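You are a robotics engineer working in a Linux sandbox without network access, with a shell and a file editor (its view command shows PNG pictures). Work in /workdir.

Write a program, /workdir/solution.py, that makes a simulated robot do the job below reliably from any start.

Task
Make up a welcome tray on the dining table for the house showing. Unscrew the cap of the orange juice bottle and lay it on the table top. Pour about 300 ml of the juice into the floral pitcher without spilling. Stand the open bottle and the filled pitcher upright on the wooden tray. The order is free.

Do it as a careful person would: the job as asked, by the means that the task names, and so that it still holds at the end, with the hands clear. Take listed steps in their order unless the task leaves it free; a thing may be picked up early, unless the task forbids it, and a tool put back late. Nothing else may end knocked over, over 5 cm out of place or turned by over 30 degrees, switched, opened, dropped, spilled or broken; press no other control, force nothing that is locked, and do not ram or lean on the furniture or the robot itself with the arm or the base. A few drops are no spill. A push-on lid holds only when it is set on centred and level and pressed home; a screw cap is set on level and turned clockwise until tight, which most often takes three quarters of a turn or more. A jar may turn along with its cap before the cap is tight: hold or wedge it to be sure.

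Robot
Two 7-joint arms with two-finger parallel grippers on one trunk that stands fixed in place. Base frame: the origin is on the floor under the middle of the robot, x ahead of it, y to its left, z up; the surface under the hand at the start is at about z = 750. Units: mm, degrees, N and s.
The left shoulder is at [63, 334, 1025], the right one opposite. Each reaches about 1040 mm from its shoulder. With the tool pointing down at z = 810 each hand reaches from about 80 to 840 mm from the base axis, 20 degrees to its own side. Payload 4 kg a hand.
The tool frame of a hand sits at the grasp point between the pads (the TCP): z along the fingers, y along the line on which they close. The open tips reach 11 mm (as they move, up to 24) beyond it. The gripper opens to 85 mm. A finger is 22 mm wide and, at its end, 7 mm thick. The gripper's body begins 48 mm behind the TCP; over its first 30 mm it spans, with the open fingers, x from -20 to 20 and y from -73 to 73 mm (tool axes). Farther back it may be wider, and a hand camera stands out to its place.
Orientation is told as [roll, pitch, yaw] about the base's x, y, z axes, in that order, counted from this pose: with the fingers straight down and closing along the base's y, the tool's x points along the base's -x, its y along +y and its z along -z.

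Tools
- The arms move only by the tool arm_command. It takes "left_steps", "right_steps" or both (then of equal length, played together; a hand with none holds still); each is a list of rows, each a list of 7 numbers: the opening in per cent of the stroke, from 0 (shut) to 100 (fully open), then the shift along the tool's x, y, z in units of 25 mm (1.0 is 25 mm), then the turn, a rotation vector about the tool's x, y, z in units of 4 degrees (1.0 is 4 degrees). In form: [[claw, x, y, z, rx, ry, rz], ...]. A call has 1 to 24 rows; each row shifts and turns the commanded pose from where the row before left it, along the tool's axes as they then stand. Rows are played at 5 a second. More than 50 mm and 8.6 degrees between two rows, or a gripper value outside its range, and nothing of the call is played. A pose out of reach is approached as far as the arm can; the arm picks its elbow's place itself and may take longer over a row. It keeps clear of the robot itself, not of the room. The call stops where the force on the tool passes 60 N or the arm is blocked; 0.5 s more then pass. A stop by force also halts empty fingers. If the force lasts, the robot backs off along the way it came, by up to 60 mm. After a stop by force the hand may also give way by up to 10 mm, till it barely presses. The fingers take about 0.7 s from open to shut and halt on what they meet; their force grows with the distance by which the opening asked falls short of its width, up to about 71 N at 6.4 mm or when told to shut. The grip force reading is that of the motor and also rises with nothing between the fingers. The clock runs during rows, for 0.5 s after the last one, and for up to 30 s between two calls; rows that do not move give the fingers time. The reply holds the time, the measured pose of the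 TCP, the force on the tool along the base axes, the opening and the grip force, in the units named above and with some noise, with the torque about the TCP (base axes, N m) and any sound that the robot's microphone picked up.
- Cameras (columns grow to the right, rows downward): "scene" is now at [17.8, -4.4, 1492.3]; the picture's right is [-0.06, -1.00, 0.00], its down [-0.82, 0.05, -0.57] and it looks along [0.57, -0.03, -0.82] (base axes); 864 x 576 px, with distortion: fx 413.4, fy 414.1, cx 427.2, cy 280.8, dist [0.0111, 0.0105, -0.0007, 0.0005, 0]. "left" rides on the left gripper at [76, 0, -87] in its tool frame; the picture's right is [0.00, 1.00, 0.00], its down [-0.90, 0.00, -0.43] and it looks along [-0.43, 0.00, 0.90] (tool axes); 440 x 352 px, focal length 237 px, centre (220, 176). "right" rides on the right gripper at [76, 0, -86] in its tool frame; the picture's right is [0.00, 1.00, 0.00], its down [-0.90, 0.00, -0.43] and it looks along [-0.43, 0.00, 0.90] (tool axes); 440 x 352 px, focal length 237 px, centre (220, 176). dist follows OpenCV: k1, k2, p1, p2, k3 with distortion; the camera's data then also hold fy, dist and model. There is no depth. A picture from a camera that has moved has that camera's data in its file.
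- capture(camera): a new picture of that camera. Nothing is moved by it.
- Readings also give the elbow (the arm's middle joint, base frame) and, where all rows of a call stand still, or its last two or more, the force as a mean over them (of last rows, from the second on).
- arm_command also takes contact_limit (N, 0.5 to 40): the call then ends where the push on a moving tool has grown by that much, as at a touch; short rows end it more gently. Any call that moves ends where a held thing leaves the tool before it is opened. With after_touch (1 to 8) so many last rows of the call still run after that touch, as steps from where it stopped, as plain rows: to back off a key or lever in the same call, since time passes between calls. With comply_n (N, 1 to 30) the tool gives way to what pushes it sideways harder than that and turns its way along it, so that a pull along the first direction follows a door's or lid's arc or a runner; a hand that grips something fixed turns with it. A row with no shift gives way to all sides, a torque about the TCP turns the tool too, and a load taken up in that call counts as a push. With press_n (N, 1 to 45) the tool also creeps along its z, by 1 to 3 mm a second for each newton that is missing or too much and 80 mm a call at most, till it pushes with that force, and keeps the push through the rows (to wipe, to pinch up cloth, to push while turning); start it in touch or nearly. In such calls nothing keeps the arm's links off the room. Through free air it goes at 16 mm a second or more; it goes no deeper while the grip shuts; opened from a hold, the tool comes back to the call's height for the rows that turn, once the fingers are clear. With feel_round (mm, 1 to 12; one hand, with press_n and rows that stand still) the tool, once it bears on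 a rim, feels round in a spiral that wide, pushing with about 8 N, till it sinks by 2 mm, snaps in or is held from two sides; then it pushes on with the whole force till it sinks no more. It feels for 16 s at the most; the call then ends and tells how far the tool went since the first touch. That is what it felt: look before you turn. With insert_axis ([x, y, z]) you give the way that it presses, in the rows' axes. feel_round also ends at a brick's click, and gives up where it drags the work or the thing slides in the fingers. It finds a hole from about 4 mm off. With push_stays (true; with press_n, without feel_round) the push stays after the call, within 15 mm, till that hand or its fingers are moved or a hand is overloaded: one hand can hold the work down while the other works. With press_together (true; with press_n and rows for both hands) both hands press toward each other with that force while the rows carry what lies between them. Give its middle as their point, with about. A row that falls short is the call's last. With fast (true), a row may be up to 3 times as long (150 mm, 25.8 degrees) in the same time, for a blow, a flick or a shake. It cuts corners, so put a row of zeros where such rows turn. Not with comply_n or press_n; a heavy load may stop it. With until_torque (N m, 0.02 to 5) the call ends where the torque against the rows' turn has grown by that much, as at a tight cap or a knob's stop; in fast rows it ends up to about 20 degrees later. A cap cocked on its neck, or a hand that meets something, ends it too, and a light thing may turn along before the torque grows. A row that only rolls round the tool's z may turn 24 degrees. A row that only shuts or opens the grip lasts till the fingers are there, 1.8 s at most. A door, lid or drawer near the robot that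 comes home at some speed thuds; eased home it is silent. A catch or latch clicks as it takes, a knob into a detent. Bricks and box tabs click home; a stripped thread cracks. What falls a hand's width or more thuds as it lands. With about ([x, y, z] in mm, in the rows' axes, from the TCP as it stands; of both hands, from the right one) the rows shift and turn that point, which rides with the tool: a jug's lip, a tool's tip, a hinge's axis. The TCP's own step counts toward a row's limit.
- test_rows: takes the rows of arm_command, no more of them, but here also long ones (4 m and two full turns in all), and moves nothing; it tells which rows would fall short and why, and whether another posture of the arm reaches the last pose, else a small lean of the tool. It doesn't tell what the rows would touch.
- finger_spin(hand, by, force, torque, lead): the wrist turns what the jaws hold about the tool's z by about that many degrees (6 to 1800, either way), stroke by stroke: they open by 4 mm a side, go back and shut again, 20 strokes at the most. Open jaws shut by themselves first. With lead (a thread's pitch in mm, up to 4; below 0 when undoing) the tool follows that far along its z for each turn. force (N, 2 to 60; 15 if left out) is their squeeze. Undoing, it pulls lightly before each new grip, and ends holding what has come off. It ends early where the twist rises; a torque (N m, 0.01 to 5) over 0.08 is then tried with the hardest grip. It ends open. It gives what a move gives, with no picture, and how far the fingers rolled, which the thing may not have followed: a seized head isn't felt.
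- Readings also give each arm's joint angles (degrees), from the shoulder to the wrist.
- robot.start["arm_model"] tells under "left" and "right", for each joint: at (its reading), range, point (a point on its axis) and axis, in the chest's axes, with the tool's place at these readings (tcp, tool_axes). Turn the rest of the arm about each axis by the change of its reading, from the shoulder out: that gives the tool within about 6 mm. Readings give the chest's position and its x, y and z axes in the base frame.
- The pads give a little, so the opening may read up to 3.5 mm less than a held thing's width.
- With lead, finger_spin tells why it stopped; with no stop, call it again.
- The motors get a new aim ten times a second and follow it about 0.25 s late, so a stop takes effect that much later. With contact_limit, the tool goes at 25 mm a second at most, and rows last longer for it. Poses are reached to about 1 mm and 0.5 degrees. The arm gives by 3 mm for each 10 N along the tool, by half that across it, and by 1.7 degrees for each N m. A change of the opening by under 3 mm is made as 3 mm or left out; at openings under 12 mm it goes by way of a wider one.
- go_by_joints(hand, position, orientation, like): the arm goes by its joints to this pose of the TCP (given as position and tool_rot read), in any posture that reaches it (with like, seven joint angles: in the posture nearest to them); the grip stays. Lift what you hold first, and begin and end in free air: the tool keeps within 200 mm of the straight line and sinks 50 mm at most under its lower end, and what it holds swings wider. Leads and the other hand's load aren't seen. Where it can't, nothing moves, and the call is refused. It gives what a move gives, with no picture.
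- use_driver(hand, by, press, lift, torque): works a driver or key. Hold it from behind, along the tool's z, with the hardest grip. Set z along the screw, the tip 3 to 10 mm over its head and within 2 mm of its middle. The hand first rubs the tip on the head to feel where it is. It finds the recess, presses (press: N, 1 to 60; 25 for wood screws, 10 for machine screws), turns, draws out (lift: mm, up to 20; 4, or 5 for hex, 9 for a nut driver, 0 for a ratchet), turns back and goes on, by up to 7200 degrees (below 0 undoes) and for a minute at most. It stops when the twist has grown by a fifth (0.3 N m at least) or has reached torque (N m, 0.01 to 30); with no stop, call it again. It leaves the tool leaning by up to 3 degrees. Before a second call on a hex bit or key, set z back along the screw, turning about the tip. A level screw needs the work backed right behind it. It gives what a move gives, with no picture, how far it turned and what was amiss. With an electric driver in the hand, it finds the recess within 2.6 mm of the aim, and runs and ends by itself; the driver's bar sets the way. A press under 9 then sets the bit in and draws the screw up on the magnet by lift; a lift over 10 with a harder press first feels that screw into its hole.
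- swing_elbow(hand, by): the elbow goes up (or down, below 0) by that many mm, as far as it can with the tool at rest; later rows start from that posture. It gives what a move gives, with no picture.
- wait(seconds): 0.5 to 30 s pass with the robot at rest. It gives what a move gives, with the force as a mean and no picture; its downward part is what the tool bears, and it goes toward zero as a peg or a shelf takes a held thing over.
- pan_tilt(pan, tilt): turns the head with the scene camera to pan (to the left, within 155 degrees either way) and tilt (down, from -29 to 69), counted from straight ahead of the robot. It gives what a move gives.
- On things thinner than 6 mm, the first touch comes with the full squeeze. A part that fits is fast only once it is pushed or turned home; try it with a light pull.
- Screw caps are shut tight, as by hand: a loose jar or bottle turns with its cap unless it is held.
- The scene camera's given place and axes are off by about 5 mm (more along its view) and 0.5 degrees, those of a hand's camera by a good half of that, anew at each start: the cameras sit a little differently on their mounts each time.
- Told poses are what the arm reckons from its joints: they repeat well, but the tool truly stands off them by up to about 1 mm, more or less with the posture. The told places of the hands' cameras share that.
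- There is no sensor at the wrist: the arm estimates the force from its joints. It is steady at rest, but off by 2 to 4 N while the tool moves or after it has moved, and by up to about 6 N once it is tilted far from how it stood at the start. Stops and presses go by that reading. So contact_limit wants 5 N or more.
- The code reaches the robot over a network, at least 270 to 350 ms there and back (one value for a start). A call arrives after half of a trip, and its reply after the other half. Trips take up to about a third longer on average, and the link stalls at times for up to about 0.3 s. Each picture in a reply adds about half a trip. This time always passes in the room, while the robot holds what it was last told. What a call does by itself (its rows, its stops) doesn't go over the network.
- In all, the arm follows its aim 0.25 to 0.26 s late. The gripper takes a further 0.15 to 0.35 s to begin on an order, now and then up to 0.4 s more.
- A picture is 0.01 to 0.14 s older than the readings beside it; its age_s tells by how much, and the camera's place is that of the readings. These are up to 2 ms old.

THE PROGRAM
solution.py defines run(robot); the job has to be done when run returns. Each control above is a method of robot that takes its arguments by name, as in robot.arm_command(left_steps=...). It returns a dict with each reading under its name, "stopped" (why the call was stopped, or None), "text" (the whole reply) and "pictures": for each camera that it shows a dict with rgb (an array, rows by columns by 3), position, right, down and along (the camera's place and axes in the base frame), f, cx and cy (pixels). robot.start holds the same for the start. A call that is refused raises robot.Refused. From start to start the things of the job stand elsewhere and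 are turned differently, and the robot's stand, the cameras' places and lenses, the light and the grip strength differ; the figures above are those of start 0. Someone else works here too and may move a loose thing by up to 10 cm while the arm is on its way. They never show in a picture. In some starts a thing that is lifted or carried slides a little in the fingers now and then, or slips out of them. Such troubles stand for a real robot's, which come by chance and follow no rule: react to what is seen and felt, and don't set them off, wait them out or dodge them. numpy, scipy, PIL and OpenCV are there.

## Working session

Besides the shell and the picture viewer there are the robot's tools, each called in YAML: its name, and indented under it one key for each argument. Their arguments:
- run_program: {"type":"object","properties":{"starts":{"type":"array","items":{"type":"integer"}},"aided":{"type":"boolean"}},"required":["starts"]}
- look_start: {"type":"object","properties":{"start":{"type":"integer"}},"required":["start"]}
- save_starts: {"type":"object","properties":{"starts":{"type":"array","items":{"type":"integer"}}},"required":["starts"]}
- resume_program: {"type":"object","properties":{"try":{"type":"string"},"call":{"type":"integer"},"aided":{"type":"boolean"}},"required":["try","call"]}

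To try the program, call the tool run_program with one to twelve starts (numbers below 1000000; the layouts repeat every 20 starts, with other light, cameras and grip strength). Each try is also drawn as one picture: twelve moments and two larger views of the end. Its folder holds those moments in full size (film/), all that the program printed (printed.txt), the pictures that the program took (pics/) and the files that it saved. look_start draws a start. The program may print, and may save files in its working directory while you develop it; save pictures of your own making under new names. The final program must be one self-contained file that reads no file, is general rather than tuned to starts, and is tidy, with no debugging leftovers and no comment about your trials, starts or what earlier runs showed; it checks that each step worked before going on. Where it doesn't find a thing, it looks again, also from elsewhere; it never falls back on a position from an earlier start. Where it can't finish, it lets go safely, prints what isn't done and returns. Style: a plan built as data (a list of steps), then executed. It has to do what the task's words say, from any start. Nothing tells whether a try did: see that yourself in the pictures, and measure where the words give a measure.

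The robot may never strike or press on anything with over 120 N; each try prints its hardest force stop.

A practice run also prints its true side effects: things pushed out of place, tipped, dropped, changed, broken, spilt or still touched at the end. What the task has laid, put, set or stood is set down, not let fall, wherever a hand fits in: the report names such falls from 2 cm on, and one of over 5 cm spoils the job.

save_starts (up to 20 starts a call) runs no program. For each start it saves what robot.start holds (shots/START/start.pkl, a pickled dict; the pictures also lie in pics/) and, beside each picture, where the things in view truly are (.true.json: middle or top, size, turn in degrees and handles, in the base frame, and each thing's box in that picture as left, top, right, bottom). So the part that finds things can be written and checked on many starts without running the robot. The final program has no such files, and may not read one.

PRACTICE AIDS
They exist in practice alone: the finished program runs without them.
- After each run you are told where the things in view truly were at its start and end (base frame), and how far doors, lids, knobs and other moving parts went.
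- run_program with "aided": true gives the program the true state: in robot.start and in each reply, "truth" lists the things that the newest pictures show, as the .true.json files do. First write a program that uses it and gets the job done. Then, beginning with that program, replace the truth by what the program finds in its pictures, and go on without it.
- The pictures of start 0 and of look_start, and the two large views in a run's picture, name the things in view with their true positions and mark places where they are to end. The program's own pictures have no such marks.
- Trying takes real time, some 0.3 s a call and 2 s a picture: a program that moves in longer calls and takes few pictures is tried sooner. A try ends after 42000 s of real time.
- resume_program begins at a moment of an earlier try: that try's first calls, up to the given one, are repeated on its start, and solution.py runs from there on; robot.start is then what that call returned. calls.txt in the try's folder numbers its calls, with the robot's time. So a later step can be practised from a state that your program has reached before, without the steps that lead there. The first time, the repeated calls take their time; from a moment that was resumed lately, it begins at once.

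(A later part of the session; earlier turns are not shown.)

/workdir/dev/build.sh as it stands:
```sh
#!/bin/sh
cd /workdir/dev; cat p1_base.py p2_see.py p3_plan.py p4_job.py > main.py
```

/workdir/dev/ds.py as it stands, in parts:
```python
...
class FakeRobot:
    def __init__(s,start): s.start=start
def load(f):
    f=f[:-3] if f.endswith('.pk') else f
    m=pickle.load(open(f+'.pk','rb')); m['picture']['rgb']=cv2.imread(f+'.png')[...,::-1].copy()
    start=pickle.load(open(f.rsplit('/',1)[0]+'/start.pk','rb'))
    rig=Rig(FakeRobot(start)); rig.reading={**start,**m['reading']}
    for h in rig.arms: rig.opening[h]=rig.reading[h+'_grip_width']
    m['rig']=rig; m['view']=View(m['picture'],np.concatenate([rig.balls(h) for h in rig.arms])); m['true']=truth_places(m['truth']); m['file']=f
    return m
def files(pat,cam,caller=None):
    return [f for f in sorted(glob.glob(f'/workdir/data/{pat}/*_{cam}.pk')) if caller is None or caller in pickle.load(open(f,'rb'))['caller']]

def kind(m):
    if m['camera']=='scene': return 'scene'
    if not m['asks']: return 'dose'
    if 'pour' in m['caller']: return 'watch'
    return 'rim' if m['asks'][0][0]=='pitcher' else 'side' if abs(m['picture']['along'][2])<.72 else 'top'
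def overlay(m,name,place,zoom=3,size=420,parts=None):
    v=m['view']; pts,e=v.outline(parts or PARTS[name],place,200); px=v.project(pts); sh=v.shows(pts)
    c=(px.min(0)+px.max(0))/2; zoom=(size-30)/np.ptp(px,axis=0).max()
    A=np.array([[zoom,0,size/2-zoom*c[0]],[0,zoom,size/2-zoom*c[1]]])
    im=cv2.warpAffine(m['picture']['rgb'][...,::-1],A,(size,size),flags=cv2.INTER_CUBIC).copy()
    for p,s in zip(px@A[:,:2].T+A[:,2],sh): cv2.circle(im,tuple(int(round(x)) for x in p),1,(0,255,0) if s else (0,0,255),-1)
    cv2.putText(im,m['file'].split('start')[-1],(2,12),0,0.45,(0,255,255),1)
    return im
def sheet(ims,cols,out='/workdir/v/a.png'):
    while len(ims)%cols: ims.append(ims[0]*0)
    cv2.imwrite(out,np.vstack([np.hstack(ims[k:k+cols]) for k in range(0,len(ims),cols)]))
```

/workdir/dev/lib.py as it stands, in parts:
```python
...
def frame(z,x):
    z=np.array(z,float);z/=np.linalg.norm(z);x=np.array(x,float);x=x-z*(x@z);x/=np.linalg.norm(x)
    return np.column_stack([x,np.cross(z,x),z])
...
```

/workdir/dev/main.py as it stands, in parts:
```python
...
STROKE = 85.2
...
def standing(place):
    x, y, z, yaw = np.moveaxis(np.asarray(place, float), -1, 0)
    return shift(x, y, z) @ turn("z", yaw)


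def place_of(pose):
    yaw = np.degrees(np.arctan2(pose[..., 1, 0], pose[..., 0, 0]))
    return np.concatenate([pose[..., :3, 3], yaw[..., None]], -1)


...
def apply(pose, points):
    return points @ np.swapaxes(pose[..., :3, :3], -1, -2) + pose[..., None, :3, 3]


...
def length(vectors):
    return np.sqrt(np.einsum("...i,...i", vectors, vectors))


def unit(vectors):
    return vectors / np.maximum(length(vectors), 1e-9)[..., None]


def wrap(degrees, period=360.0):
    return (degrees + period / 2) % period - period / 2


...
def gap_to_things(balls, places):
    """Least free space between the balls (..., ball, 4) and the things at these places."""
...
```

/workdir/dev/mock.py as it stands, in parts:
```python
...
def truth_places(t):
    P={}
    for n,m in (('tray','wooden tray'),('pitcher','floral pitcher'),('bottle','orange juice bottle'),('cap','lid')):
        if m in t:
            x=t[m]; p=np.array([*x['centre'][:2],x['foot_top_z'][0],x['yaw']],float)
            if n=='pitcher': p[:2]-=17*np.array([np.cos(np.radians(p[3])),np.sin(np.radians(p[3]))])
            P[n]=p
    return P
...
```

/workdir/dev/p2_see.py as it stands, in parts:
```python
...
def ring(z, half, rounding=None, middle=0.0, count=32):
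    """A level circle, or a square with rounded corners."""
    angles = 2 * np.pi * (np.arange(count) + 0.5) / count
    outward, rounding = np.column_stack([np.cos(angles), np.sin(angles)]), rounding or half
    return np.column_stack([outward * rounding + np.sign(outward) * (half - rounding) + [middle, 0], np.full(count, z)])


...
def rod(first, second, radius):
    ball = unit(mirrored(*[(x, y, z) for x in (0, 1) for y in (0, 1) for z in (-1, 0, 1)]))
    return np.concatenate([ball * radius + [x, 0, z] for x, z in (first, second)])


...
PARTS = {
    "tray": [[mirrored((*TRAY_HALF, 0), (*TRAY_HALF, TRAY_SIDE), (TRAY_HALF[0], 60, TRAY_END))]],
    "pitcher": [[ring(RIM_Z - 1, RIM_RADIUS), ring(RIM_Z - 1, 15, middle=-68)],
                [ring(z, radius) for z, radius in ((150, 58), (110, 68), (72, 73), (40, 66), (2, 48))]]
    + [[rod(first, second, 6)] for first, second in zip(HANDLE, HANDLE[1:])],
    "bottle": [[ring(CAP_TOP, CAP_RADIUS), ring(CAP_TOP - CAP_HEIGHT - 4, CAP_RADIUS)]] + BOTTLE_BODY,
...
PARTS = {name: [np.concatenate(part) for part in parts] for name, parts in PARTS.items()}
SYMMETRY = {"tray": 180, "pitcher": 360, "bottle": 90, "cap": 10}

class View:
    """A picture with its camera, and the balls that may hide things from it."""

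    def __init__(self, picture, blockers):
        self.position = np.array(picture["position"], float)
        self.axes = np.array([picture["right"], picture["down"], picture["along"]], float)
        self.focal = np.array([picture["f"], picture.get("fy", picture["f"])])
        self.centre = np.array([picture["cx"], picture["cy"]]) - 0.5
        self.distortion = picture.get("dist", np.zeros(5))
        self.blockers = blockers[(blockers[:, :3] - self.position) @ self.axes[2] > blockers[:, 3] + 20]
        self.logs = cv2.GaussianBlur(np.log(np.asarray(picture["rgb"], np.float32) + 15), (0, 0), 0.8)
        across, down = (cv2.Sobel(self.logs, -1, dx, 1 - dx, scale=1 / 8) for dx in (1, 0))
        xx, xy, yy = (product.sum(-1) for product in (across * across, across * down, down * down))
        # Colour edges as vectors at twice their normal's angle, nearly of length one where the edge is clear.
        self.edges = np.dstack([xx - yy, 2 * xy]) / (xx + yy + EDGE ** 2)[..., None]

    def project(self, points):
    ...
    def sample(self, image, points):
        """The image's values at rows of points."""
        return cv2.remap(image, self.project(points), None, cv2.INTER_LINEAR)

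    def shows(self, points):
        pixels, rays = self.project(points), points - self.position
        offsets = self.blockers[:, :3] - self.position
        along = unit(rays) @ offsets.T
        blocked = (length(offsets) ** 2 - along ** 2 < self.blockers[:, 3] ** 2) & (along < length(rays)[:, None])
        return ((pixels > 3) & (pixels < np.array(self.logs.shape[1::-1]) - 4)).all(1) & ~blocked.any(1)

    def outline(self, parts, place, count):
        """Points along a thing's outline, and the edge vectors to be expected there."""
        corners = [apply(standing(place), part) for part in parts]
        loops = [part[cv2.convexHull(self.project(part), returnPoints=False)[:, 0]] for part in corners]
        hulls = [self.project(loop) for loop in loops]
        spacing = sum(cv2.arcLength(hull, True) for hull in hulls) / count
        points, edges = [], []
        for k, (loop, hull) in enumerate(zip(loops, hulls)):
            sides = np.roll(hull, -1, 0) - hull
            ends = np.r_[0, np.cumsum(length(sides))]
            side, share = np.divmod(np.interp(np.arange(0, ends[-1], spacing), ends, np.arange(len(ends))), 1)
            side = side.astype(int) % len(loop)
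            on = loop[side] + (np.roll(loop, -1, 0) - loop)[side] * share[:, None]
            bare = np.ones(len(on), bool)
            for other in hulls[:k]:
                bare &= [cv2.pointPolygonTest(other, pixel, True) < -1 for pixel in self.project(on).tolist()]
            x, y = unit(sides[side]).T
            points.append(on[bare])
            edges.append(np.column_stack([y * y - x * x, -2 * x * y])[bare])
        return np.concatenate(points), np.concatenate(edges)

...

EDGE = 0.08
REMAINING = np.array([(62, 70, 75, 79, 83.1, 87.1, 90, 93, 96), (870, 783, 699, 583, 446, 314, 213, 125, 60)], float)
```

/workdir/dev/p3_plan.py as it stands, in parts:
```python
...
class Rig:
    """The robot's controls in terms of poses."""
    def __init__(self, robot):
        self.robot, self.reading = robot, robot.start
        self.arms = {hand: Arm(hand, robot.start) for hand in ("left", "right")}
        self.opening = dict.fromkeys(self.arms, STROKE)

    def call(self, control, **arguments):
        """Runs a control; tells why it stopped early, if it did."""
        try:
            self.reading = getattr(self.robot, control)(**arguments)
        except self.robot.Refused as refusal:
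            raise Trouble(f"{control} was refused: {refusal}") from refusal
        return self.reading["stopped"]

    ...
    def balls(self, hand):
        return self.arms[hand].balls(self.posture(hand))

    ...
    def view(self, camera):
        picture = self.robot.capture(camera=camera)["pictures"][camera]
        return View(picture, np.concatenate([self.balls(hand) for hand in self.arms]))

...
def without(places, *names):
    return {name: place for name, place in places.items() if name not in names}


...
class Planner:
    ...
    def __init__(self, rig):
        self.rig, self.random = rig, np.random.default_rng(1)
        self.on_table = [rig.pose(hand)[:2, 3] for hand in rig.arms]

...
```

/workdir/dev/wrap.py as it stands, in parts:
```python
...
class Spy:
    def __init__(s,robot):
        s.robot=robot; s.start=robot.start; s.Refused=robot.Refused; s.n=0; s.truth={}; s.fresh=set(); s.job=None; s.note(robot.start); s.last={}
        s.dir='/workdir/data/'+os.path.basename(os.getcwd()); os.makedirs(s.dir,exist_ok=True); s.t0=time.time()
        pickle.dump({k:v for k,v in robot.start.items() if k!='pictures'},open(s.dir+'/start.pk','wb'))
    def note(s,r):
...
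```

View /workdir/v/a.png

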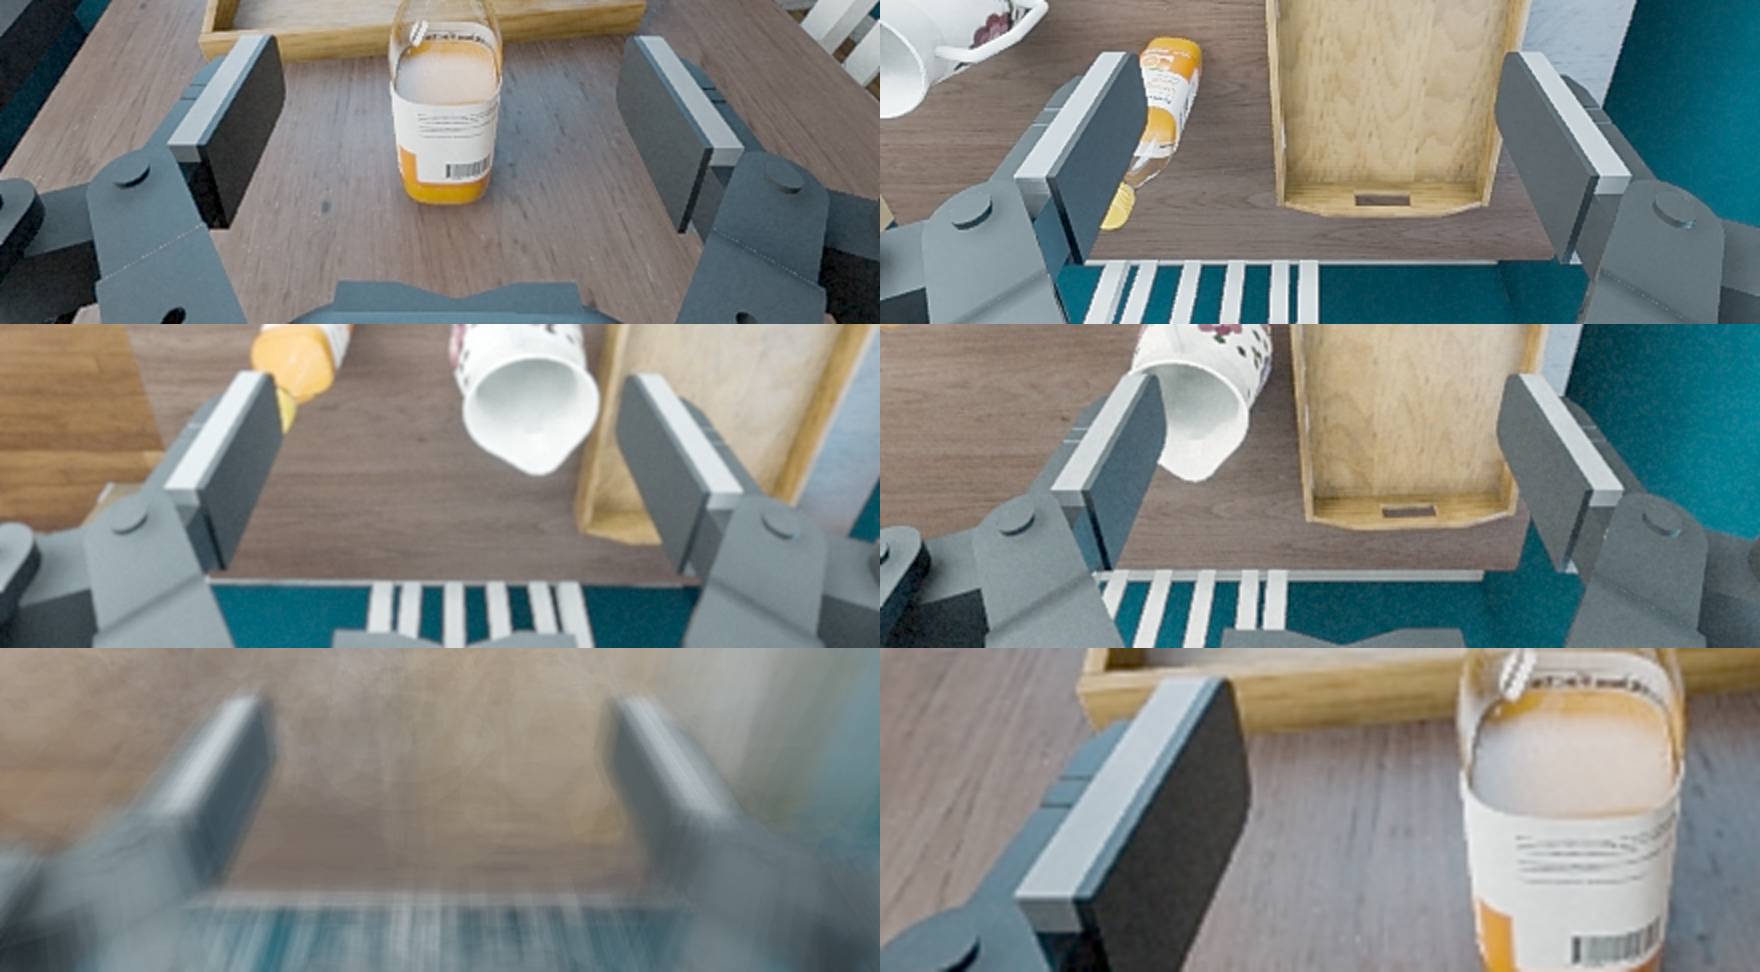

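```bash
cd /workdir/dev; python3 - <<'E'
s=open('p2_see.py').read()
a=s.index('    def outline('); b=s.index('EDGE = 0.08')
s=s[:a]+'''    def outline(self, parts, pose, count=200):
        """Points along a thing's outline, in its frame, and the edge vectors to be expected there."""
        loops = [part[cv2.convexHull(self.project(apply(pose, part)), returnPoints=False)[:, 0]] for part in parts]
        hulls = [self.project(apply(pose, loop)) for loop in loops]
        spacing = sum(cv2.arcLength(hull, True) for hull in hulls) / count
        points, edges = [], []
        for k, (loop, hull) in enumerate(zip(loops, hulls)):
            sides = np.roll(hull, -1, 0) - hull
            ends = np.r_[0, np.cumsum(length(sides))]
            side, share = np.divmod(np.interp(np.arange(0, ends[-1], spacing), ends, np.arange(len(ends))), 1)
            side = side.astype(int) % len(loop)
            on = loop[side] + (np.roll(loop, -1, 0) - loop)[side] * share[:, None]
            bare = [all(cv2.pointPolygonTest(other, pixel, True) < -1 for other in hulls[:k])
                    for pixel in self.project(apply(pose, on)).tolist()]
            x, y = unit(sides[side]).T
            points.append(on[bare])
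            edges.append(np.column_stack([y * y - x * x, -2 * x * y])[bare])
        return np.concatenate(points), np.concatenate(edges)

    def fit(self, parts, pose, spread):
        """The pose within the spread (x, y, z, yaw) in which the parts' outline best meets the picture's edges."""
        random, spread = np.random.default_rng(0), np.array(spread, float)
        scale = self.focal[0] / length(apply(pose, np.concatenate(parts)).mean(0) - self.position)
        for count in (1200, 500, 300, 300, 300, 300):
            points, edges = self.outline(parts, pose)
            shown = self.shows(apply(pose, points))
            steps = random.uniform(-1, 1, (count, 4)) * spread
            poses = pose @ standing(steps - steps[0] * (np.arange(count) == 0)[:, None])
            field = cv2.GaussianBlur(self.edges, (0, 0), max(scale * spread[0] / 14, 0.7))
            scores = (self.sample(field, apply(poses, points)) * edges)[:, shown].sum((1, 2)) / max(shown.sum(), 50)
            pose, spread = poses[scores.argmax()], spread * [0.5, 0.5, 0.5, 0.65]
        return pose, scores.max()


PAD = lambda s, y0=44.3, y1=50.0, z0=-26.5, z1=11.0: [np.array([(11, s * y, z) for y in (y0, y1) for z in (z0, z1)]),
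       np.array([(x, s * 42.6, z) for x in (-11, 11) for z in (z0, z1)])]
'''+s[b:]
open('p2_see.py','w').write(s)
s=open('ds.py').read()
s=s.replace("pts,e=v.outline(parts or PARTS[name],place,200);","pose=place if np.ndim(place)==2 else standing(place); pts,e=v.outline(parts or PARTS[name],pose,200); pts=apply(pose,pts);")
s+='''
def shot(k,cam):
    import json
    s=pickle.load(open(f'/workdir/shots/{k}/start.pkl','rb')); rig=Rig(FakeRobot(s))
    m=dict(picture=s['pictures'][cam],rig=rig,camera=cam,file=f'start{k}_{cam}',capped=True,held={},places={})
    m['view']=View(m['picture'],np.concatenate([rig.balls(h) for h in rig.arms]))
    m['truth']={x['name']:x for x in json.load(open(f'/workdir/shots/{k}/pics/000_{cam}.true.json'))['things']}; m['true']=truth_places(m['truth']); m['fresh']=set(m['truth'])
    return m
'''
open('ds.py','w').write(s)
E
./build.sh; cat > t5.py <<'E'
from ds import *
mounts=pickle.load(open('/workdir/v/mounts.pk','rb'))
ims=[];X=[]
parts=PAD(1)+PAD(-1)
for k in range(20):
  for c in('left','right'):
    m=shot(k,c); v=m['view']; v.blockers=v.blockers[:0]; T=m['rig'].pose(c)
    P,sc=v.fit(parts,T,(7,6,12,0)); x=(T-P)[:3,3]@v.axes.T; X.append(x)
    mo=mounts.get((f'/workdir/data/010_start{k}',c))
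    if mo is not None: print(k,c,x,round(sc,2),'ba at 110:',mo[:3]+np.radians([-mo[4],mo[3],0])*110)
    if k in(1,5,7): ims.append(overlay(m,None,P,size=800,parts=parts)[300:500])
print(np.mean(X,0),np.std(X,0))
sheet(ims,2)
E
python3 t5.py
```

```text
1 left [ 0.5 -0.4  8. ] 0.65 ba at 110: [ 1.  -0.9  7.9]
1 right [-3.5  3.1  1.6] 0.67 ba at 110: [-3.3  4.5  1.3]
2 left [-0.4  1.   2.7] 0.61 ba at 110: [-1.2  3.1  3.1]
2 right [-0.8 -1.  -2.9] 0.7 ba at 110: [-0.8  1.2 -4.9]
4 left [ 0.8 -1.3 -0.2] 0.65 ba at 110: [-0.  -0.5 -0.3]
4 right [ 0.3 -1.6 -2.9] 0.66 ba at 110: [ 0.8 -0.6 -5.3]
5 left [2.6 1.7 7.3] 0.67 ba at 110: [2.  2.6 6.5]
5 right [-1.7  4.6 -4.2] 0.71 ba at 110: [-1.8  7.1 -6.5]
6 left [ 0.7 -1.4  5.8] 0.68 ba at 110: [-0.5 -0.8  1. ]
6 right [ 1.5  0.8 -2.9] 0.67 ba at 110: [ 1.5  0.3 -4.2]
7 left [ 1.6 -2.2 -3.8] 0.66 ba at 110: [ 1.6 -1.8 -5.8]
7 right [-3.1 -0.   1.8] 0.7 ba at 110: [-2.8  2.3 -0.2]
8 left [-1.5 -0.6  2.1] 0.65 ba at 110: [-3.1 -2.8 -2. ]
8 right [ 0.  -0.6 -5.4] 0.68 ba at 110: [ 0.7  1.  -4.7]
9 left [ 0.  -0.8 -3.9] 0.67 ba at 110: [ 0.3  0.5 -3.9]
9 right [-1.3  2.1  1.1] 0.67 ba at 110: [-1.7  2.7  1.2]
[ 0.3 -0.3  0.2] [1.9 1.7 3.8]
```

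View /workdir/v/a.png

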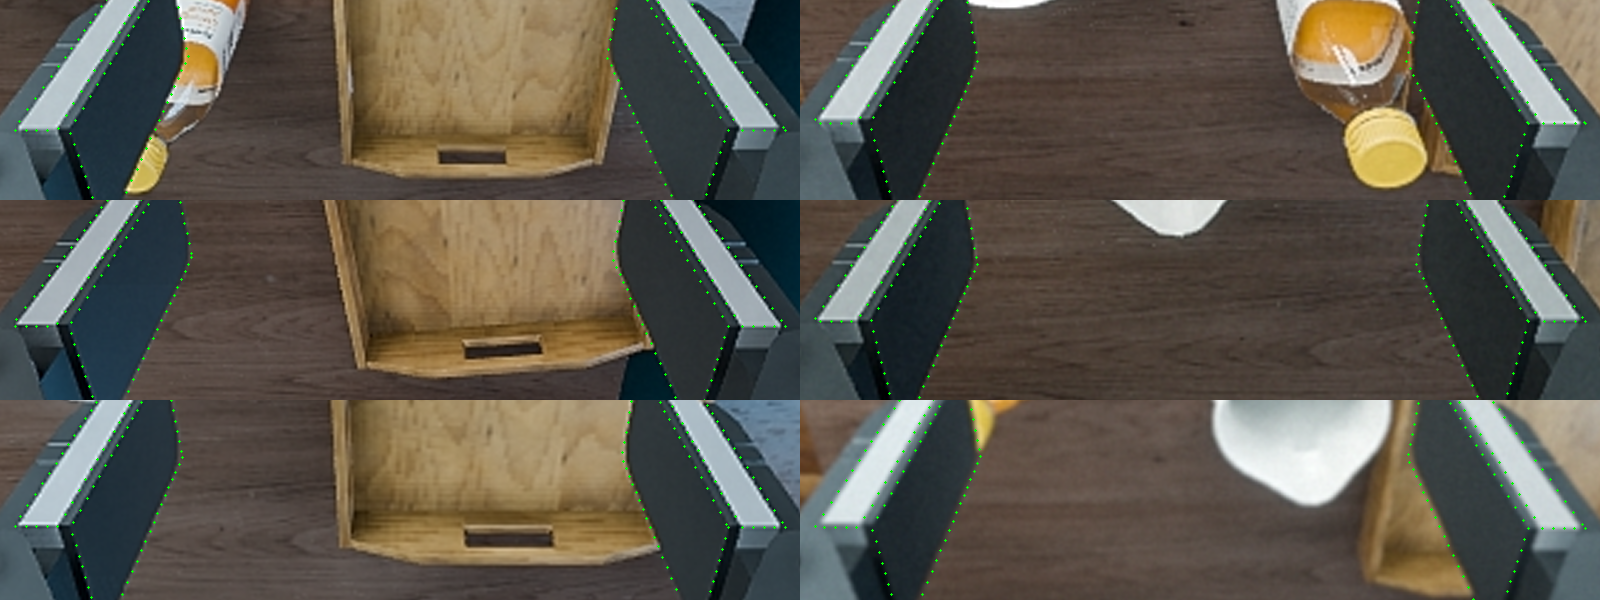

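```bash
cd /workdir/dev; python3 - <<'E'
s=open('p2_see.py').read()
a=s.index('PAD = lambda'); b=s.index('EDGE = 0.08')
s=s[:a]+s[b:]
s=s.replace('''SYMMETRY =''','''# The light edges and the faces of the open pads, in the tool frame.
PADS = [np.array([(x, side * y, z) for x, y in corners for z in (-26.5, 11)])
        for corners in (((11, 44.7), (11, 50)), ((11, 42.6), (-11, 42.6))) for side in (-1, 1)]
SYMMETRY =''')
s=s.replace('''    def __init__(self, picture, blockers):
        self.position = np.array(picture["position"], float)
        self.axes = np.array([picture["right"], picture["down"], picture["along"]], float)
''','''    def __init__(self, picture, blockers=np.zeros((0, 4)), mount=np.zeros(3)):
        self.axes = np.array([picture["right"], picture["down"], picture["along"]], float)
        self.position = picture["position"] + mount @ self.axes
''')
open('p2_see.py','w').write(s)
s=open('p3_plan.py').read()
s=s.replace('''        self.opening = dict.fromkeys(self.arms, STROKE)
''','''        self.opening = dict.fromkeys(self.arms, STROKE)
        self.mounts = {"scene": np.zeros(3), **{hand: self.mount_error(hand) for hand in self.arms}}

    def mount_error(self, hand):
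        """How far a hand's camera sits from its told place, judged by where it shows the open pads."""
        view, pose = View(self.reading["pictures"][hand]), self.pose(hand)
        seen, score = view.fit(PADS, pose, (8, 7, 13, 0))
        return view.axes @ (pose - seen)[:3, 3] * (score > 0.45)
''')
s=s.replace("for hand in self.arms]))","for hand in self.arms]), self.mounts[camera])")
open('p3_plan.py','w').write(s)
s=open('ds.py').read()
a=s.index("    start=pickle.load(open(f.rsplit"); b=s.index("    for h in rig.arms: rig.opening")
s=s[:a]+"    rig=copy.copy(rig_of(f.rsplit('/',1)[0])); rig.reading={**rig.reading,**m['reading']}\n"+s[b:]
s=s.replace("def load(f):",'''import copy,functools
@functools.cache
def rig_of(d):
    start=pickle.load(open(d+'/start.pk','rb'))
    if 'pictures' not in start: start=pickle.load(open(f"/workdir/shots/{d.split('start')[-1]}/start.pkl",'rb'))
    rig=Rig(FakeRobot(start)); rig.robot=None; rig.reading=without(start,'pictures'); return rig
def load(f):''')
s=s.replace("for h in rig.arms])); m['true']","for h in rig.arms]),rig.mounts[m['camera']]); m['true']")
s=s.replace("for h in rig.arms]))\n","for h in rig.arms]),rig.mounts[cam])\n")
open('ds.py','w').write(s)
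s=open('wrap.py').read()
s=s.replace("pickle.dump({k:v for k,v in robot.start.items() if k!='pictures'},open(s.dir+'/start.pk','wb'))","pickle.dump(dict(robot.start),open(s.dir+'/start.pk','wb'))")
open('wrap.py','w').write(s)
E
./build.sh; cat > shape.py <<'E'
from ds import *
name=sys.argv[1]; TN={'pitcher':'floral pitcher','bottle':'orange juice bottle'}[name]
def bottle(p):
    return [np.concatenate(x) for x in ([ring(p['ct'],p['cr']),ring(p['cb'],p['cr2'])],[ring(200,p['n']),ring(182,p['n2'],min(p['n2'],p['r3'])),ring(165,p['s'],p['r2']),ring(150,p['s2'],p['r']),ring(p['lt'],p['h'],p['r'])],
            [ring(p['lt'],p['h'],p['r']),ring(p['fz'],p['h'],p['r']),ring(1,p['f'],p['r']-3)])]
def pitcher(p):
    H=[(57,p['h0']),(p['hx1'],p['hz1']),(p['hx2'],p['hz2']),(p['hx3'],p['hz3']),(70,p['h4'])]
    return [np.concatenate(x) for x in [[ring(p['z'],p['r']),ring(p['sz'],p['sr'],middle=p['sr']-p['sx'])],[ring(z,p[k]) for z,k in((150,'b150'),(110,'b110'),(72,'b72'),(40,'b40'),(2,'b2'))]]+[[rod(a,b,p['hr'])] for a,b in zip(H,H[1:])]]
make,p={'bottle':(bottle,dict(ct=235,cr=20.5,cb=217,cr2=20.5,n=18,n2=26,r3=22,s=33,r2=22,s2=36.5,r=20,lt=133,h=37,fz=10,f=32)),
 'pitcher':(pitcher,dict(z=185,r=63,sz=185,sr=15,sx=83,b150=58,b110=68,b72=73,b40=66,b2=48,h0=163,hx1=97,hz1=163,hx2=111,hz2=123,hx3=108,hz3=65,h4=60,hr=6))}[name]
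items=[]
for f in sorted(glob.glob('/workdir/data/010*/*_left.pk')+glob.glob('/workdir/data/010*/*_right.pk')):
    m=pickle.load(open(f,'rb'))
    if not m['asks'] or TN not in m['fresh'] or not (m['capped'] or name=='pitcher'): continue
    m=load(f); v=m['view']; T=standing(m['true'][name]); pts,e=v.outline(make(p),T); pts=apply(T,pts)
    if ((pts-v.position)@v.axes[2]).min()>40 and v.shows(pts).mean()>0.6: items.append([v,T,cv2.GaussianBlur(v.edges,(0,0),1.2),kind(m),T])
print(len(items))
def total(p):
    S=0; parts=make(p)
    for v,T,F,_,_ in items:
        pts,e=v.outline(parts,T,120); pts=apply(T,pts); sh=v.shows(pts); S+=(v.sample(F,pts[None])[0]*e)[sh].sum(-1).mean()
    return S/len(items)
for rnd,step in enumerate((2,1,1,.5)):
    if rnd>=2:
        for it in items: it[1]=it[0].fit(make(p),it[4],(1.5,1.5,0,1.5))[0]
    best=total(p)
    for k in p:
        for d in (step,-step):
            while (s:=total({**p,k:p[k]+d}))>best+3e-4: best=s; p[k]+=d
    print(round(best,3),p,flush=True)
E
(OMP_NUM_THREADS=1 timeout 560 python3 shape.py bottle > ../v/sb.txt 2>&1 &  OMP_NUM_THREADS=1 timeout 560 python3 shape.py pitcher > ../v/sp.txt 2>&1; wait); cat ../v/sb.txt ../v/sp.txt
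```

```text
64
0.553 {'ct': 233, 'cr': 20.5, 'cb': 217, 'cr2': 20.5, 'n': 16, 'n2': 26, 'r3': 22, 's': 31, 'r2': 22, 's2': 34.5, 'r': 24, 'lt': 135, 'h': 37, 'fz': 10, 'f': 32}
0.564 {'ct': 233, 'cr': 20.5, 'cb': 216, 'cr2': 20.5, 'n': 16, 'n2': 26, 'r3': 22, 's': 31, 'r2': 22, 's2': 35.5, 'r': 24, 'lt': 134, 'h': 37, 'fz': 10, 'f': 33}
0.59 {'ct': 232, 'cr': 20.5, 'cb': 216, 'cr2': 20.5, 'n': 17, 'n2': 26, 'r3': 22, 's': 32, 'r2': 23, 's2': 35.5, 'r': 25, 'lt': 134, 'h': 37, 'fz': 10, 'f': 33}
0.595 {'ct': 231.0, 'cr': 20.5, 'cb': 216, 'cr2': 20.5, 'n': 17, 'n2': 26, 'r3': 22, 's': 32, 'r2': 23, 's2': 36.0, 'r': 25, 'lt': 134.5, 'h': 37, 'fz': 10, 'f': 33}
59
0.505 {'z': 187, 'r': 63, 'sz': 185, 'sr': 17, 'sx': 83, 'b150': 60, 'b110': 70, 'b72': 75, 'b40': 70, 'b2': 50, 'h0': 163, 'hx1': 93, 'hz1': 165, 'hx2': 111, 'hz2': 123, 'hx3': 108, 'hz3': 65, 'h4': 60, 'hr': 6}
0.51 {'z': 186, 'r': 63, 'sz': 185, 'sr': 18, 'sx': 83, 'b150': 60, 'b110': 70, 'b72': 75, 'b40': 70, 'b2': 50, 'h0': 163, 'hx1': 93, 'hz1': 164, 'hx2': 111, 'hz2': 123, 'hx3': 107, 'hz3': 66, 'h4': 60, 'hr': 6}
0.551 {'z': 186, 'r': 63, 'sz': 186, 'sr': 19, 'sx': 83, 'b150': 60, 'b110': 70, 'b72': 75, 'b40': 70, 'b2': 50, 'h0': 163, 'hx1': 93, 'hz1': 163, 'hx2': 110, 'hz2': 126, 'hx3': 107, 'hz3': 66, 'h4': 60, 'hr': 6}
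0.554 {'z': 186, 'r': 63, 'sz': 186.5, 'sr': 19, 'sx': 83, 'b150': 60, 'b110': 70, 'b72': 75, 'b40': 70, 'b2': 50, 'h0': 163, 'hx1': 93, 'hz1': 163, 'hx2': 109.5, 'hz2': 126, 'hx3': 107, 'hz3': 66, 'h4': 60, 'hr': 6}
```

```bash
cd /workdir/dev; cat > t6.py <<'E'
from ds import *
ims=[]
for f,L in (('2/093_right',134.5),('5/077_right',138.5),('8/099_right',140),('5/052_left',138.5),('2/067_left',134.5),('4/048_left',128.5)):
    m=load('/workdir/data/010_start'+f); v=m['view']; B=standing(m['true']['bottle'])
    g=np.arange(-45,45,0.2); P=np.stack(np.broadcast_arrays(g[None,:],-g[:,None],L),-1)
    im=v.sample(m['picture']['rgb'],apply(B,P))[...,::-1].copy()
    for h,r,c in ((36.3,24.3,(0,255,0)),):
        for p in ring(0,h,r,count=64): cv2.circle(im,(int((p[0]+45)*5),int((45-p[1])*5)),1,c,-1)
    ims.append(im)
sheet(ims,3)
E
python3 t6.py
```

```text
(no output)
```

View /workdir/v/a.png

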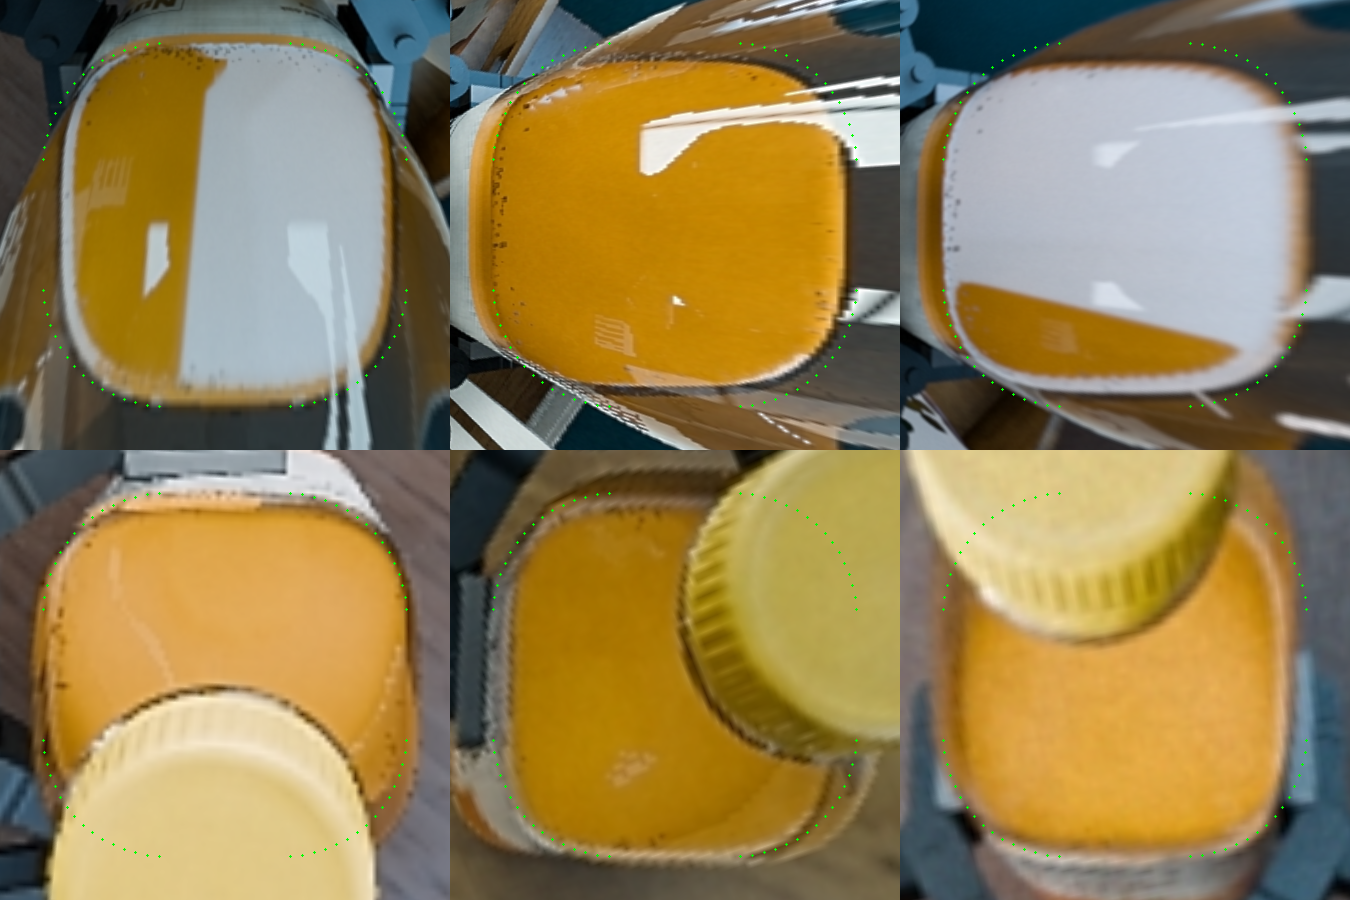

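```bash
cd /workdir/dev; cat > t7.py <<'E'
from ds import *
levels=np.arange(70,182,0.5)
def profile(v,B,rgb,squeeze=1.0):
    half=np.interp(levels,[145,165,182,200],[36.3,31.5,25.5,16.5])
    a=np.radians(np.linspace(-60,60,41)); n=3.3; r=(np.abs(np.cos(a))**n+np.abs(np.sin(a))**n)**(-1/n)
    P=np.stack(np.broadcast_arrays(half[:,None]*r*np.cos(a),half[:,None]*r*np.sin(a)*squeeze,levels[:,None]),-1)
    O=v.logs[...,0]-v.logs[...,2]
    sc=length(apply(B,np.array([[36,0,135.]]))[0]-v.position)/237
    d=1.6*sc/0.85
    inn=v.sample(O,apply(B,P-[0,0,d*0.6])); out=v.sample(O,apply(B,P+[0,0,d*1.4]))
    return (inn-out).clip(-0.1,0.35).mean(1)/0.35
rows=[]
for s in ('010_start1','010_start2','010_start4','010_start5','010_start6','010_start7','010_start8','010_start9','007_start0','007_start3'):
    im=np.zeros((150,len(levels)*4,3),np.uint8); out=[]
    for f in files(s,'right'):
        m=pickle.load(open(f,'rb')); k=kind(m)
        if k not in('side','dose'): continue
        m=load(f); v=m['view']
        if k=='dose': B=m['rig'].pose('right')@np.linalg.inv(m['held']['right'][1])
        else:
            p=m['true']['bottle'].copy(); near=m['asks'][0][1]; p[3]=near[3]+wrap(p[3]-near[3],90); B=standing(p)
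        pr=profile(v,B,m['picture']['rgb'],0.93 if k=='dose' else 1)
        cv2.polylines(im,[np.column_stack([np.arange(len(levels))*4,130-pr*125]).astype(np.int32)],False,(0,0,255) if k=='dose' else (0,255,0))
        out.append((float(levels[pr.argmax()]),round(float(pr.max()),2)))
        if k=='dose': break
    for z in range(70,182,10): cv2.putText(im,str(z),((z-70)*8,148),0,0.35,(255,255,255))
    print(s,out); rows.append(im)
sheet(rows,2)
E
python3 t7.py
```

```text
010_start1 [(115.0, 0.79), (114.5, 0.97), (115.0, 0.95), (114.5, 1.0), (115.0, 0.83)]
010_start2 [(133.0, 0.7), (123.5, 0.32), (110.5, 0.59), (110.5, 0.59), (135.5, 0.72)]
010_start4 [(149.0, 0.41), (157.5, 0.47), (128.5, 0.76), (128.5, 0.73), (128.5, 0.66)]
010_start5 [(142.5, 0.68), (139.0, 0.87), (140.0, 0.68), (140.0, 0.68), (138.5, 0.96)]
010_start6 [(167.5, 0.6), (125.5, 0.86), (125.0, 0.82), (124.5, 0.82), (125.0, 0.81)]
010_start7 [(70.0, 0.49), (129.0, 0.98), (119.0, 0.77), (119.5, 0.79), (156.0, 0.77)]
010_start8 [(150.0, 0.48), (107.0, 0.75), (91.5, 0.69), (92.5, 0.68), (139.5, 0.67)]
010_start9 [(149.0, 0.63), (119.0, 0.93), (107.5, 0.93), (108.0, 0.92), (147.5, 0.82)]
007_start0 [(122.5, 0.64), (122.5, 0.84), (123.0, 0.84)]
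007_start3 [(166.0, 0.3), (100.5, 0.47), (84.5, 0.53)]
```

View /workdir/v/a.png

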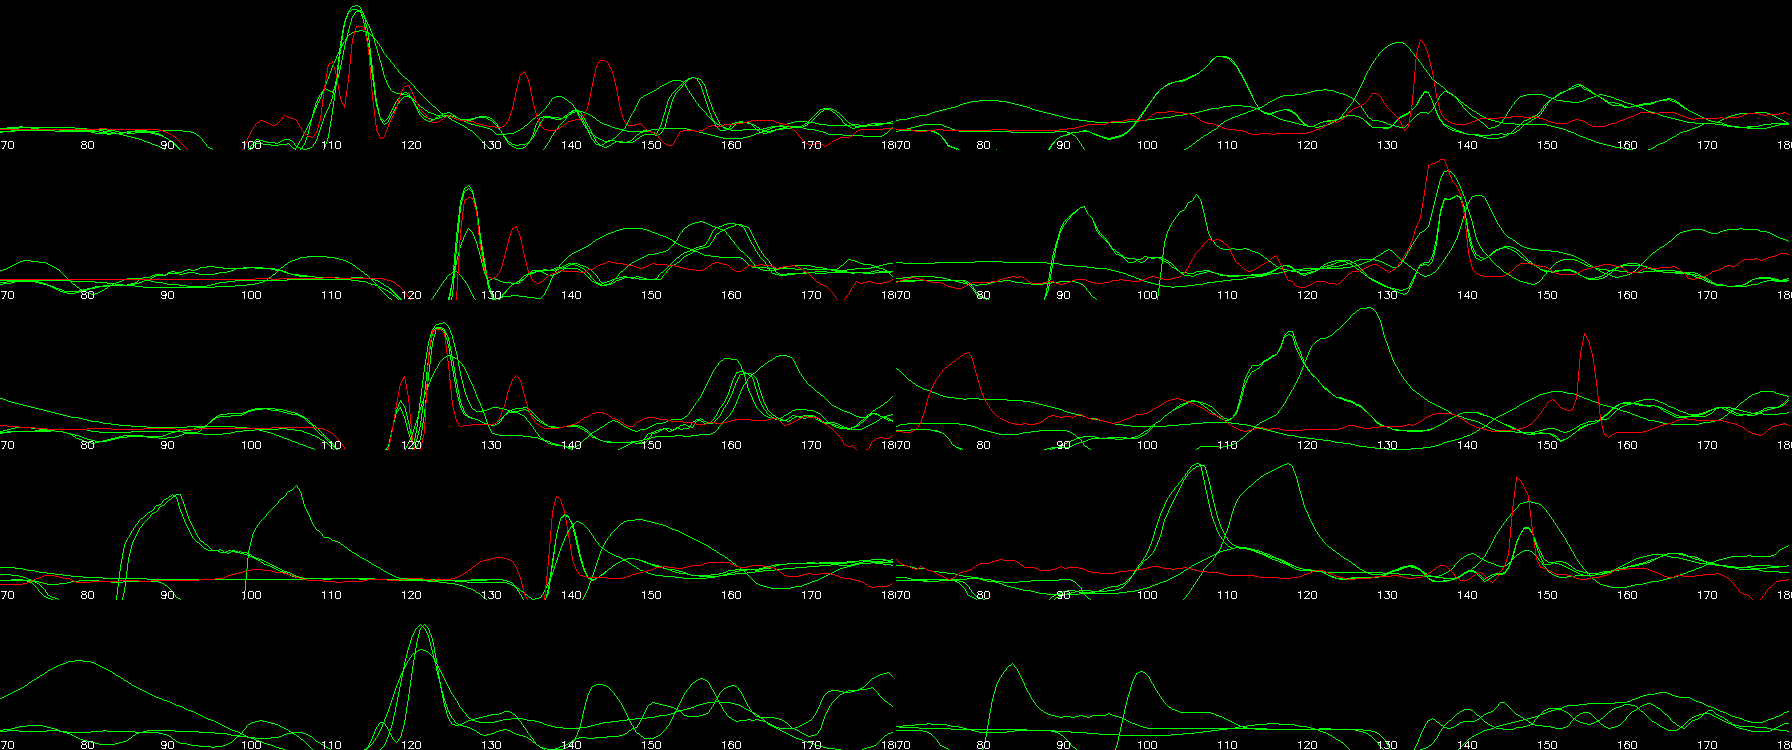

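```bash
cd /workdir/dev; cat > t8.py <<'E'
from ds import *
LV={1:[114.8,78.8,61.4,47],2:[134.8,91.8,76.2],4:[128.8,85.6,67,57.4],5:[138.6,105.6,86,78.4],6:[125.2,84.4,68.8,52.8],7:[155.5,41.4,25,24],8:[139.5,27,24,23],9:[148,109,89.6,74]}
def disc(v,place):
    r=np.arange(35,85,0.25); a=np.radians(np.arange(0,360,5))
    P=np.stack(np.broadcast_arrays(np.cos(a)[:,None]*r,np.sin(a)[:,None]*r,38.),-1)
    O=v.sample(v.logs[...,0]-v.logs[...,2],apply(standing(place),P))
    d=O[:,:-12]-O[:,12:]; rr=r[6:-6][d.argmax(1)]
    return np.median((rr[:36]+rr[36:])/2),np.median(d.max(1)),np.percentile((rr[:36]+rr[36:])/2,[25,75]),O
ims=[]
for s,L in LV.items():
    F=files(f'010_start{s}','left','pour')
    m=load(F[0]); pose,sc=m['view'].fit(PARTS['pitcher'],standing(m['true']['pitcher']),(10,10,0,10)); place=place_of(pose); Z=m['view'].position[2]-759
    print(s,'Z',round(Z),'empty',np.array(disc(m['view'],place)[:2]).round(2))
    for k,f in enumerate(F[2::2]):
        m=load(f); r,c,q,O=disc(m['view'],place); r2=disc(load(F[1+2*k])['view'],place)[0]
        print('   drop',round(L[0]-L[k+1],1),'r',round(r,2),'c',round(float(c),2),q,'flowing',round(r2,1))
        ims.append((L[0]-L[k+1],r,Z))
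pickle.dump(ims,open('/workdir/v/disc.pk','wb'))
im=np.zeros((600,900,3),np.uint8)
for d,r,Z in ims: cv2.circle(im,(int(d*7),int(600-(r-50)*22)),4,(0,255,0) if Z>385 else (0,0,255),-1)
cv2.imwrite('/workdir/v/a.png',im)
E
python3 t8.py
```

```text
1 Z 388 empty [56.1  0. ]
   drop 36.0 r 54.75 c 0.46 [54.3 57.8] flowing 60.6
   drop 53.4 r 60.5 c 0.4 [60.  61.9] flowing 59.1
   drop 67.8 r 64.75 c 0.56 [64.5 65.1] flowing 65.1
2 Z 352 empty [53.7  0. ]
   drop 43.0 r 55.62 c 0.76 [55.4 55.9] flowing 55.6
   drop 58.6 r 60.88 c 0.77 [60.6 61. ] flowing 60.2
4 Z 381 empty [48.8  0. ]
   drop 43.2 r 57.19 c 0.48 [56.1 59.4] flowing 54.6
   drop 61.8 r 61.75 c 0.56 [61.4 62.5] flowing 61.2
   drop 71.4 r 64.12 c 0.62 [63.8 64.4] flowing 62.8
5 Z 345 empty [58.5  0. ]
   drop 33.0 r 53.25 c 0.57 [52.9 53.5] flowing 52.4
   drop 52.6 r 59.69 c 0.66 [59.5 59.9] flowing 59.4
   drop 60.2 r 61.88 c 0.66 [61.6 62.1] flowing 62.4
6 Z 346 empty [57.4  0. ]
   drop 40.8 r 55.38 c 0.73 [55.2 55.6] flowing 56.2
   drop 56.4 r 60.56 c 0.82 [60.5 60.8] flowing 60.4
   drop 72.4 r 65.0 c 0.8 [64.6 65.2] flowing 64.9
7 Z 401 empty [53.1  0. ]
   drop 114.1 r 68.19 c 0.71 [66.9 69.8] flowing 66.5
   drop 130.5 r 68.88 c 0.83 [67.8 71.2] flowing 68.2
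   drop 131.5 r 69.5 c 0.8 [68.2 71.4] flowing 69.4
8 Z 392 empty [48.2  0. ]
   drop 112.5 r 68.69 c 0.71 [67.  69.5] flowing 63.7
   drop 115.5 r 68.88 c 0.76 [67.9 69.9] flowing 68.9
   drop 116.5 r 69.12 c 0.79 [68.3 69.8] flowing 69.0
9 Z 359 empty [55.6  0. ]
   drop 39 r 54.62 c 0.69 [54.2 54.9] flowing 54.2
   drop 58.4 r 59.94 c 0.8 [59.8 60.1] flowing 59.9
   drop 74 r 65.25 c 0.87 [65.  65.5] flowing 65.6
```

```bash
cd /workdir/dev; cat > t9.py <<'E'
from ds import *
D={}
def add(k,v,pts):
    sh=v.shows(pts)
    if sh.sum()>3:
        L=v.sample(v.logs,pts[sh][None])[0]; D.setdefault(k,[]).append(np.column_stack([L[:,0]-L[:,1],L[:,1]-L[:,2],L[:,0]-ref,L[:,0]]))
ms=[shot(k,'scene') for k in range(20)]+[load(f) for f in files('0*','scene')]
for m in ms:
    v=m['view']; P=m['true']; ref=np.percentile(v.logs[...,0],50)
    g=np.stack(np.meshgrid(np.arange(320,950,30.),np.arange(-500,420,30.),750.),-1).reshape(-1,3)
    if not all(n in P for n in('tray','pitcher','bottle')) or P['pitcher'][2]>755: continue
    free=gap_to_things(np.c_[g,np.zeros(len(g))][:,None],P)>130; add('table',v,g[free])
    add('tray',v,apply(standing(P['tray']),np.stack(np.meshgrid(np.arange(-170,171,30.),np.arange(-110,111,30.),9.),-1).reshape(-1,3)))
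    add('rim',v,apply(standing(P['pitcher']),ring(183,57)))
    az=np.degrees(np.arctan2(*(v.position-P['bottle'][:3])[1::-1])); B=standing([*P['bottle'][:3],az])
    add('cap',v,apply(B,ring(233,8))); add('foot',v,apply(B,np.array([(38,y,z) for y in(-12,0,12) for z in(14,22)],float)))
    add('label',v,apply(B,np.array([(38,y,z) for y in(-15,0,15) for z in(100,110,120)],float)))
np.set_printoptions(precision=2)
for k,x in D.items():
    med=np.array([np.median(a,0) for a in x]); x=np.concatenate(x)
    print(k,len(med),'all 5/95:',*np.percentile(x,[5,95],axis=0).T,' medians min/max:',*np.array([med.min(0),med.max(0)]).T)
E
python3 t9.py
```

```text
table 32 all 5/95: [0.  0.2] [0.01 0.16] [-0.24  0.59] [4.21 5.11]  medians min/max: [0.09 0.19] [0.04 0.15] [-0.23  0.11] [4.19 4.67]
tray 32 all 5/95: [0.01 0.2 ] [0.07 0.42] [0.36 0.76] [4.85 5.24]  medians min/max: [0.02 0.19] [0.1 0.4] [0.38 0.74] [4.93 5.23]
rim 32 all 5/95: [-0.14  0.01] [-0.04  0.04] [0.09 1.07] [4.52 5.52]  medians min/max: [-0.11 -0.  ] [-0.05  0.04] [0.34 1.  ] [4.86 5.53]
cap 31 all 5/95: [0.05 0.14] [0.35 0.98] [0.71 1.07] [5.25 5.54]  medians min/max: [0.05 0.14] [0.31 1.54] [0.72 1.07] [5.28 5.55]
foot 32 all 5/95: [0.15 0.39] [0.18 1.91] [0.02 0.93] [4.52 5.43]  medians min/max: [0.18 0.38] [0.22 1.78] [0.12 0.92] [4.59 5.44]
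label 32 all 5/95: [-0.1   0.12] [-0.05  0.26] [0.61 1.01] [5.08 5.52]  medians min/max: [-0.1   0.01] [-0.04  0.08] [0.62 0.98] [5.15 5.51]
```

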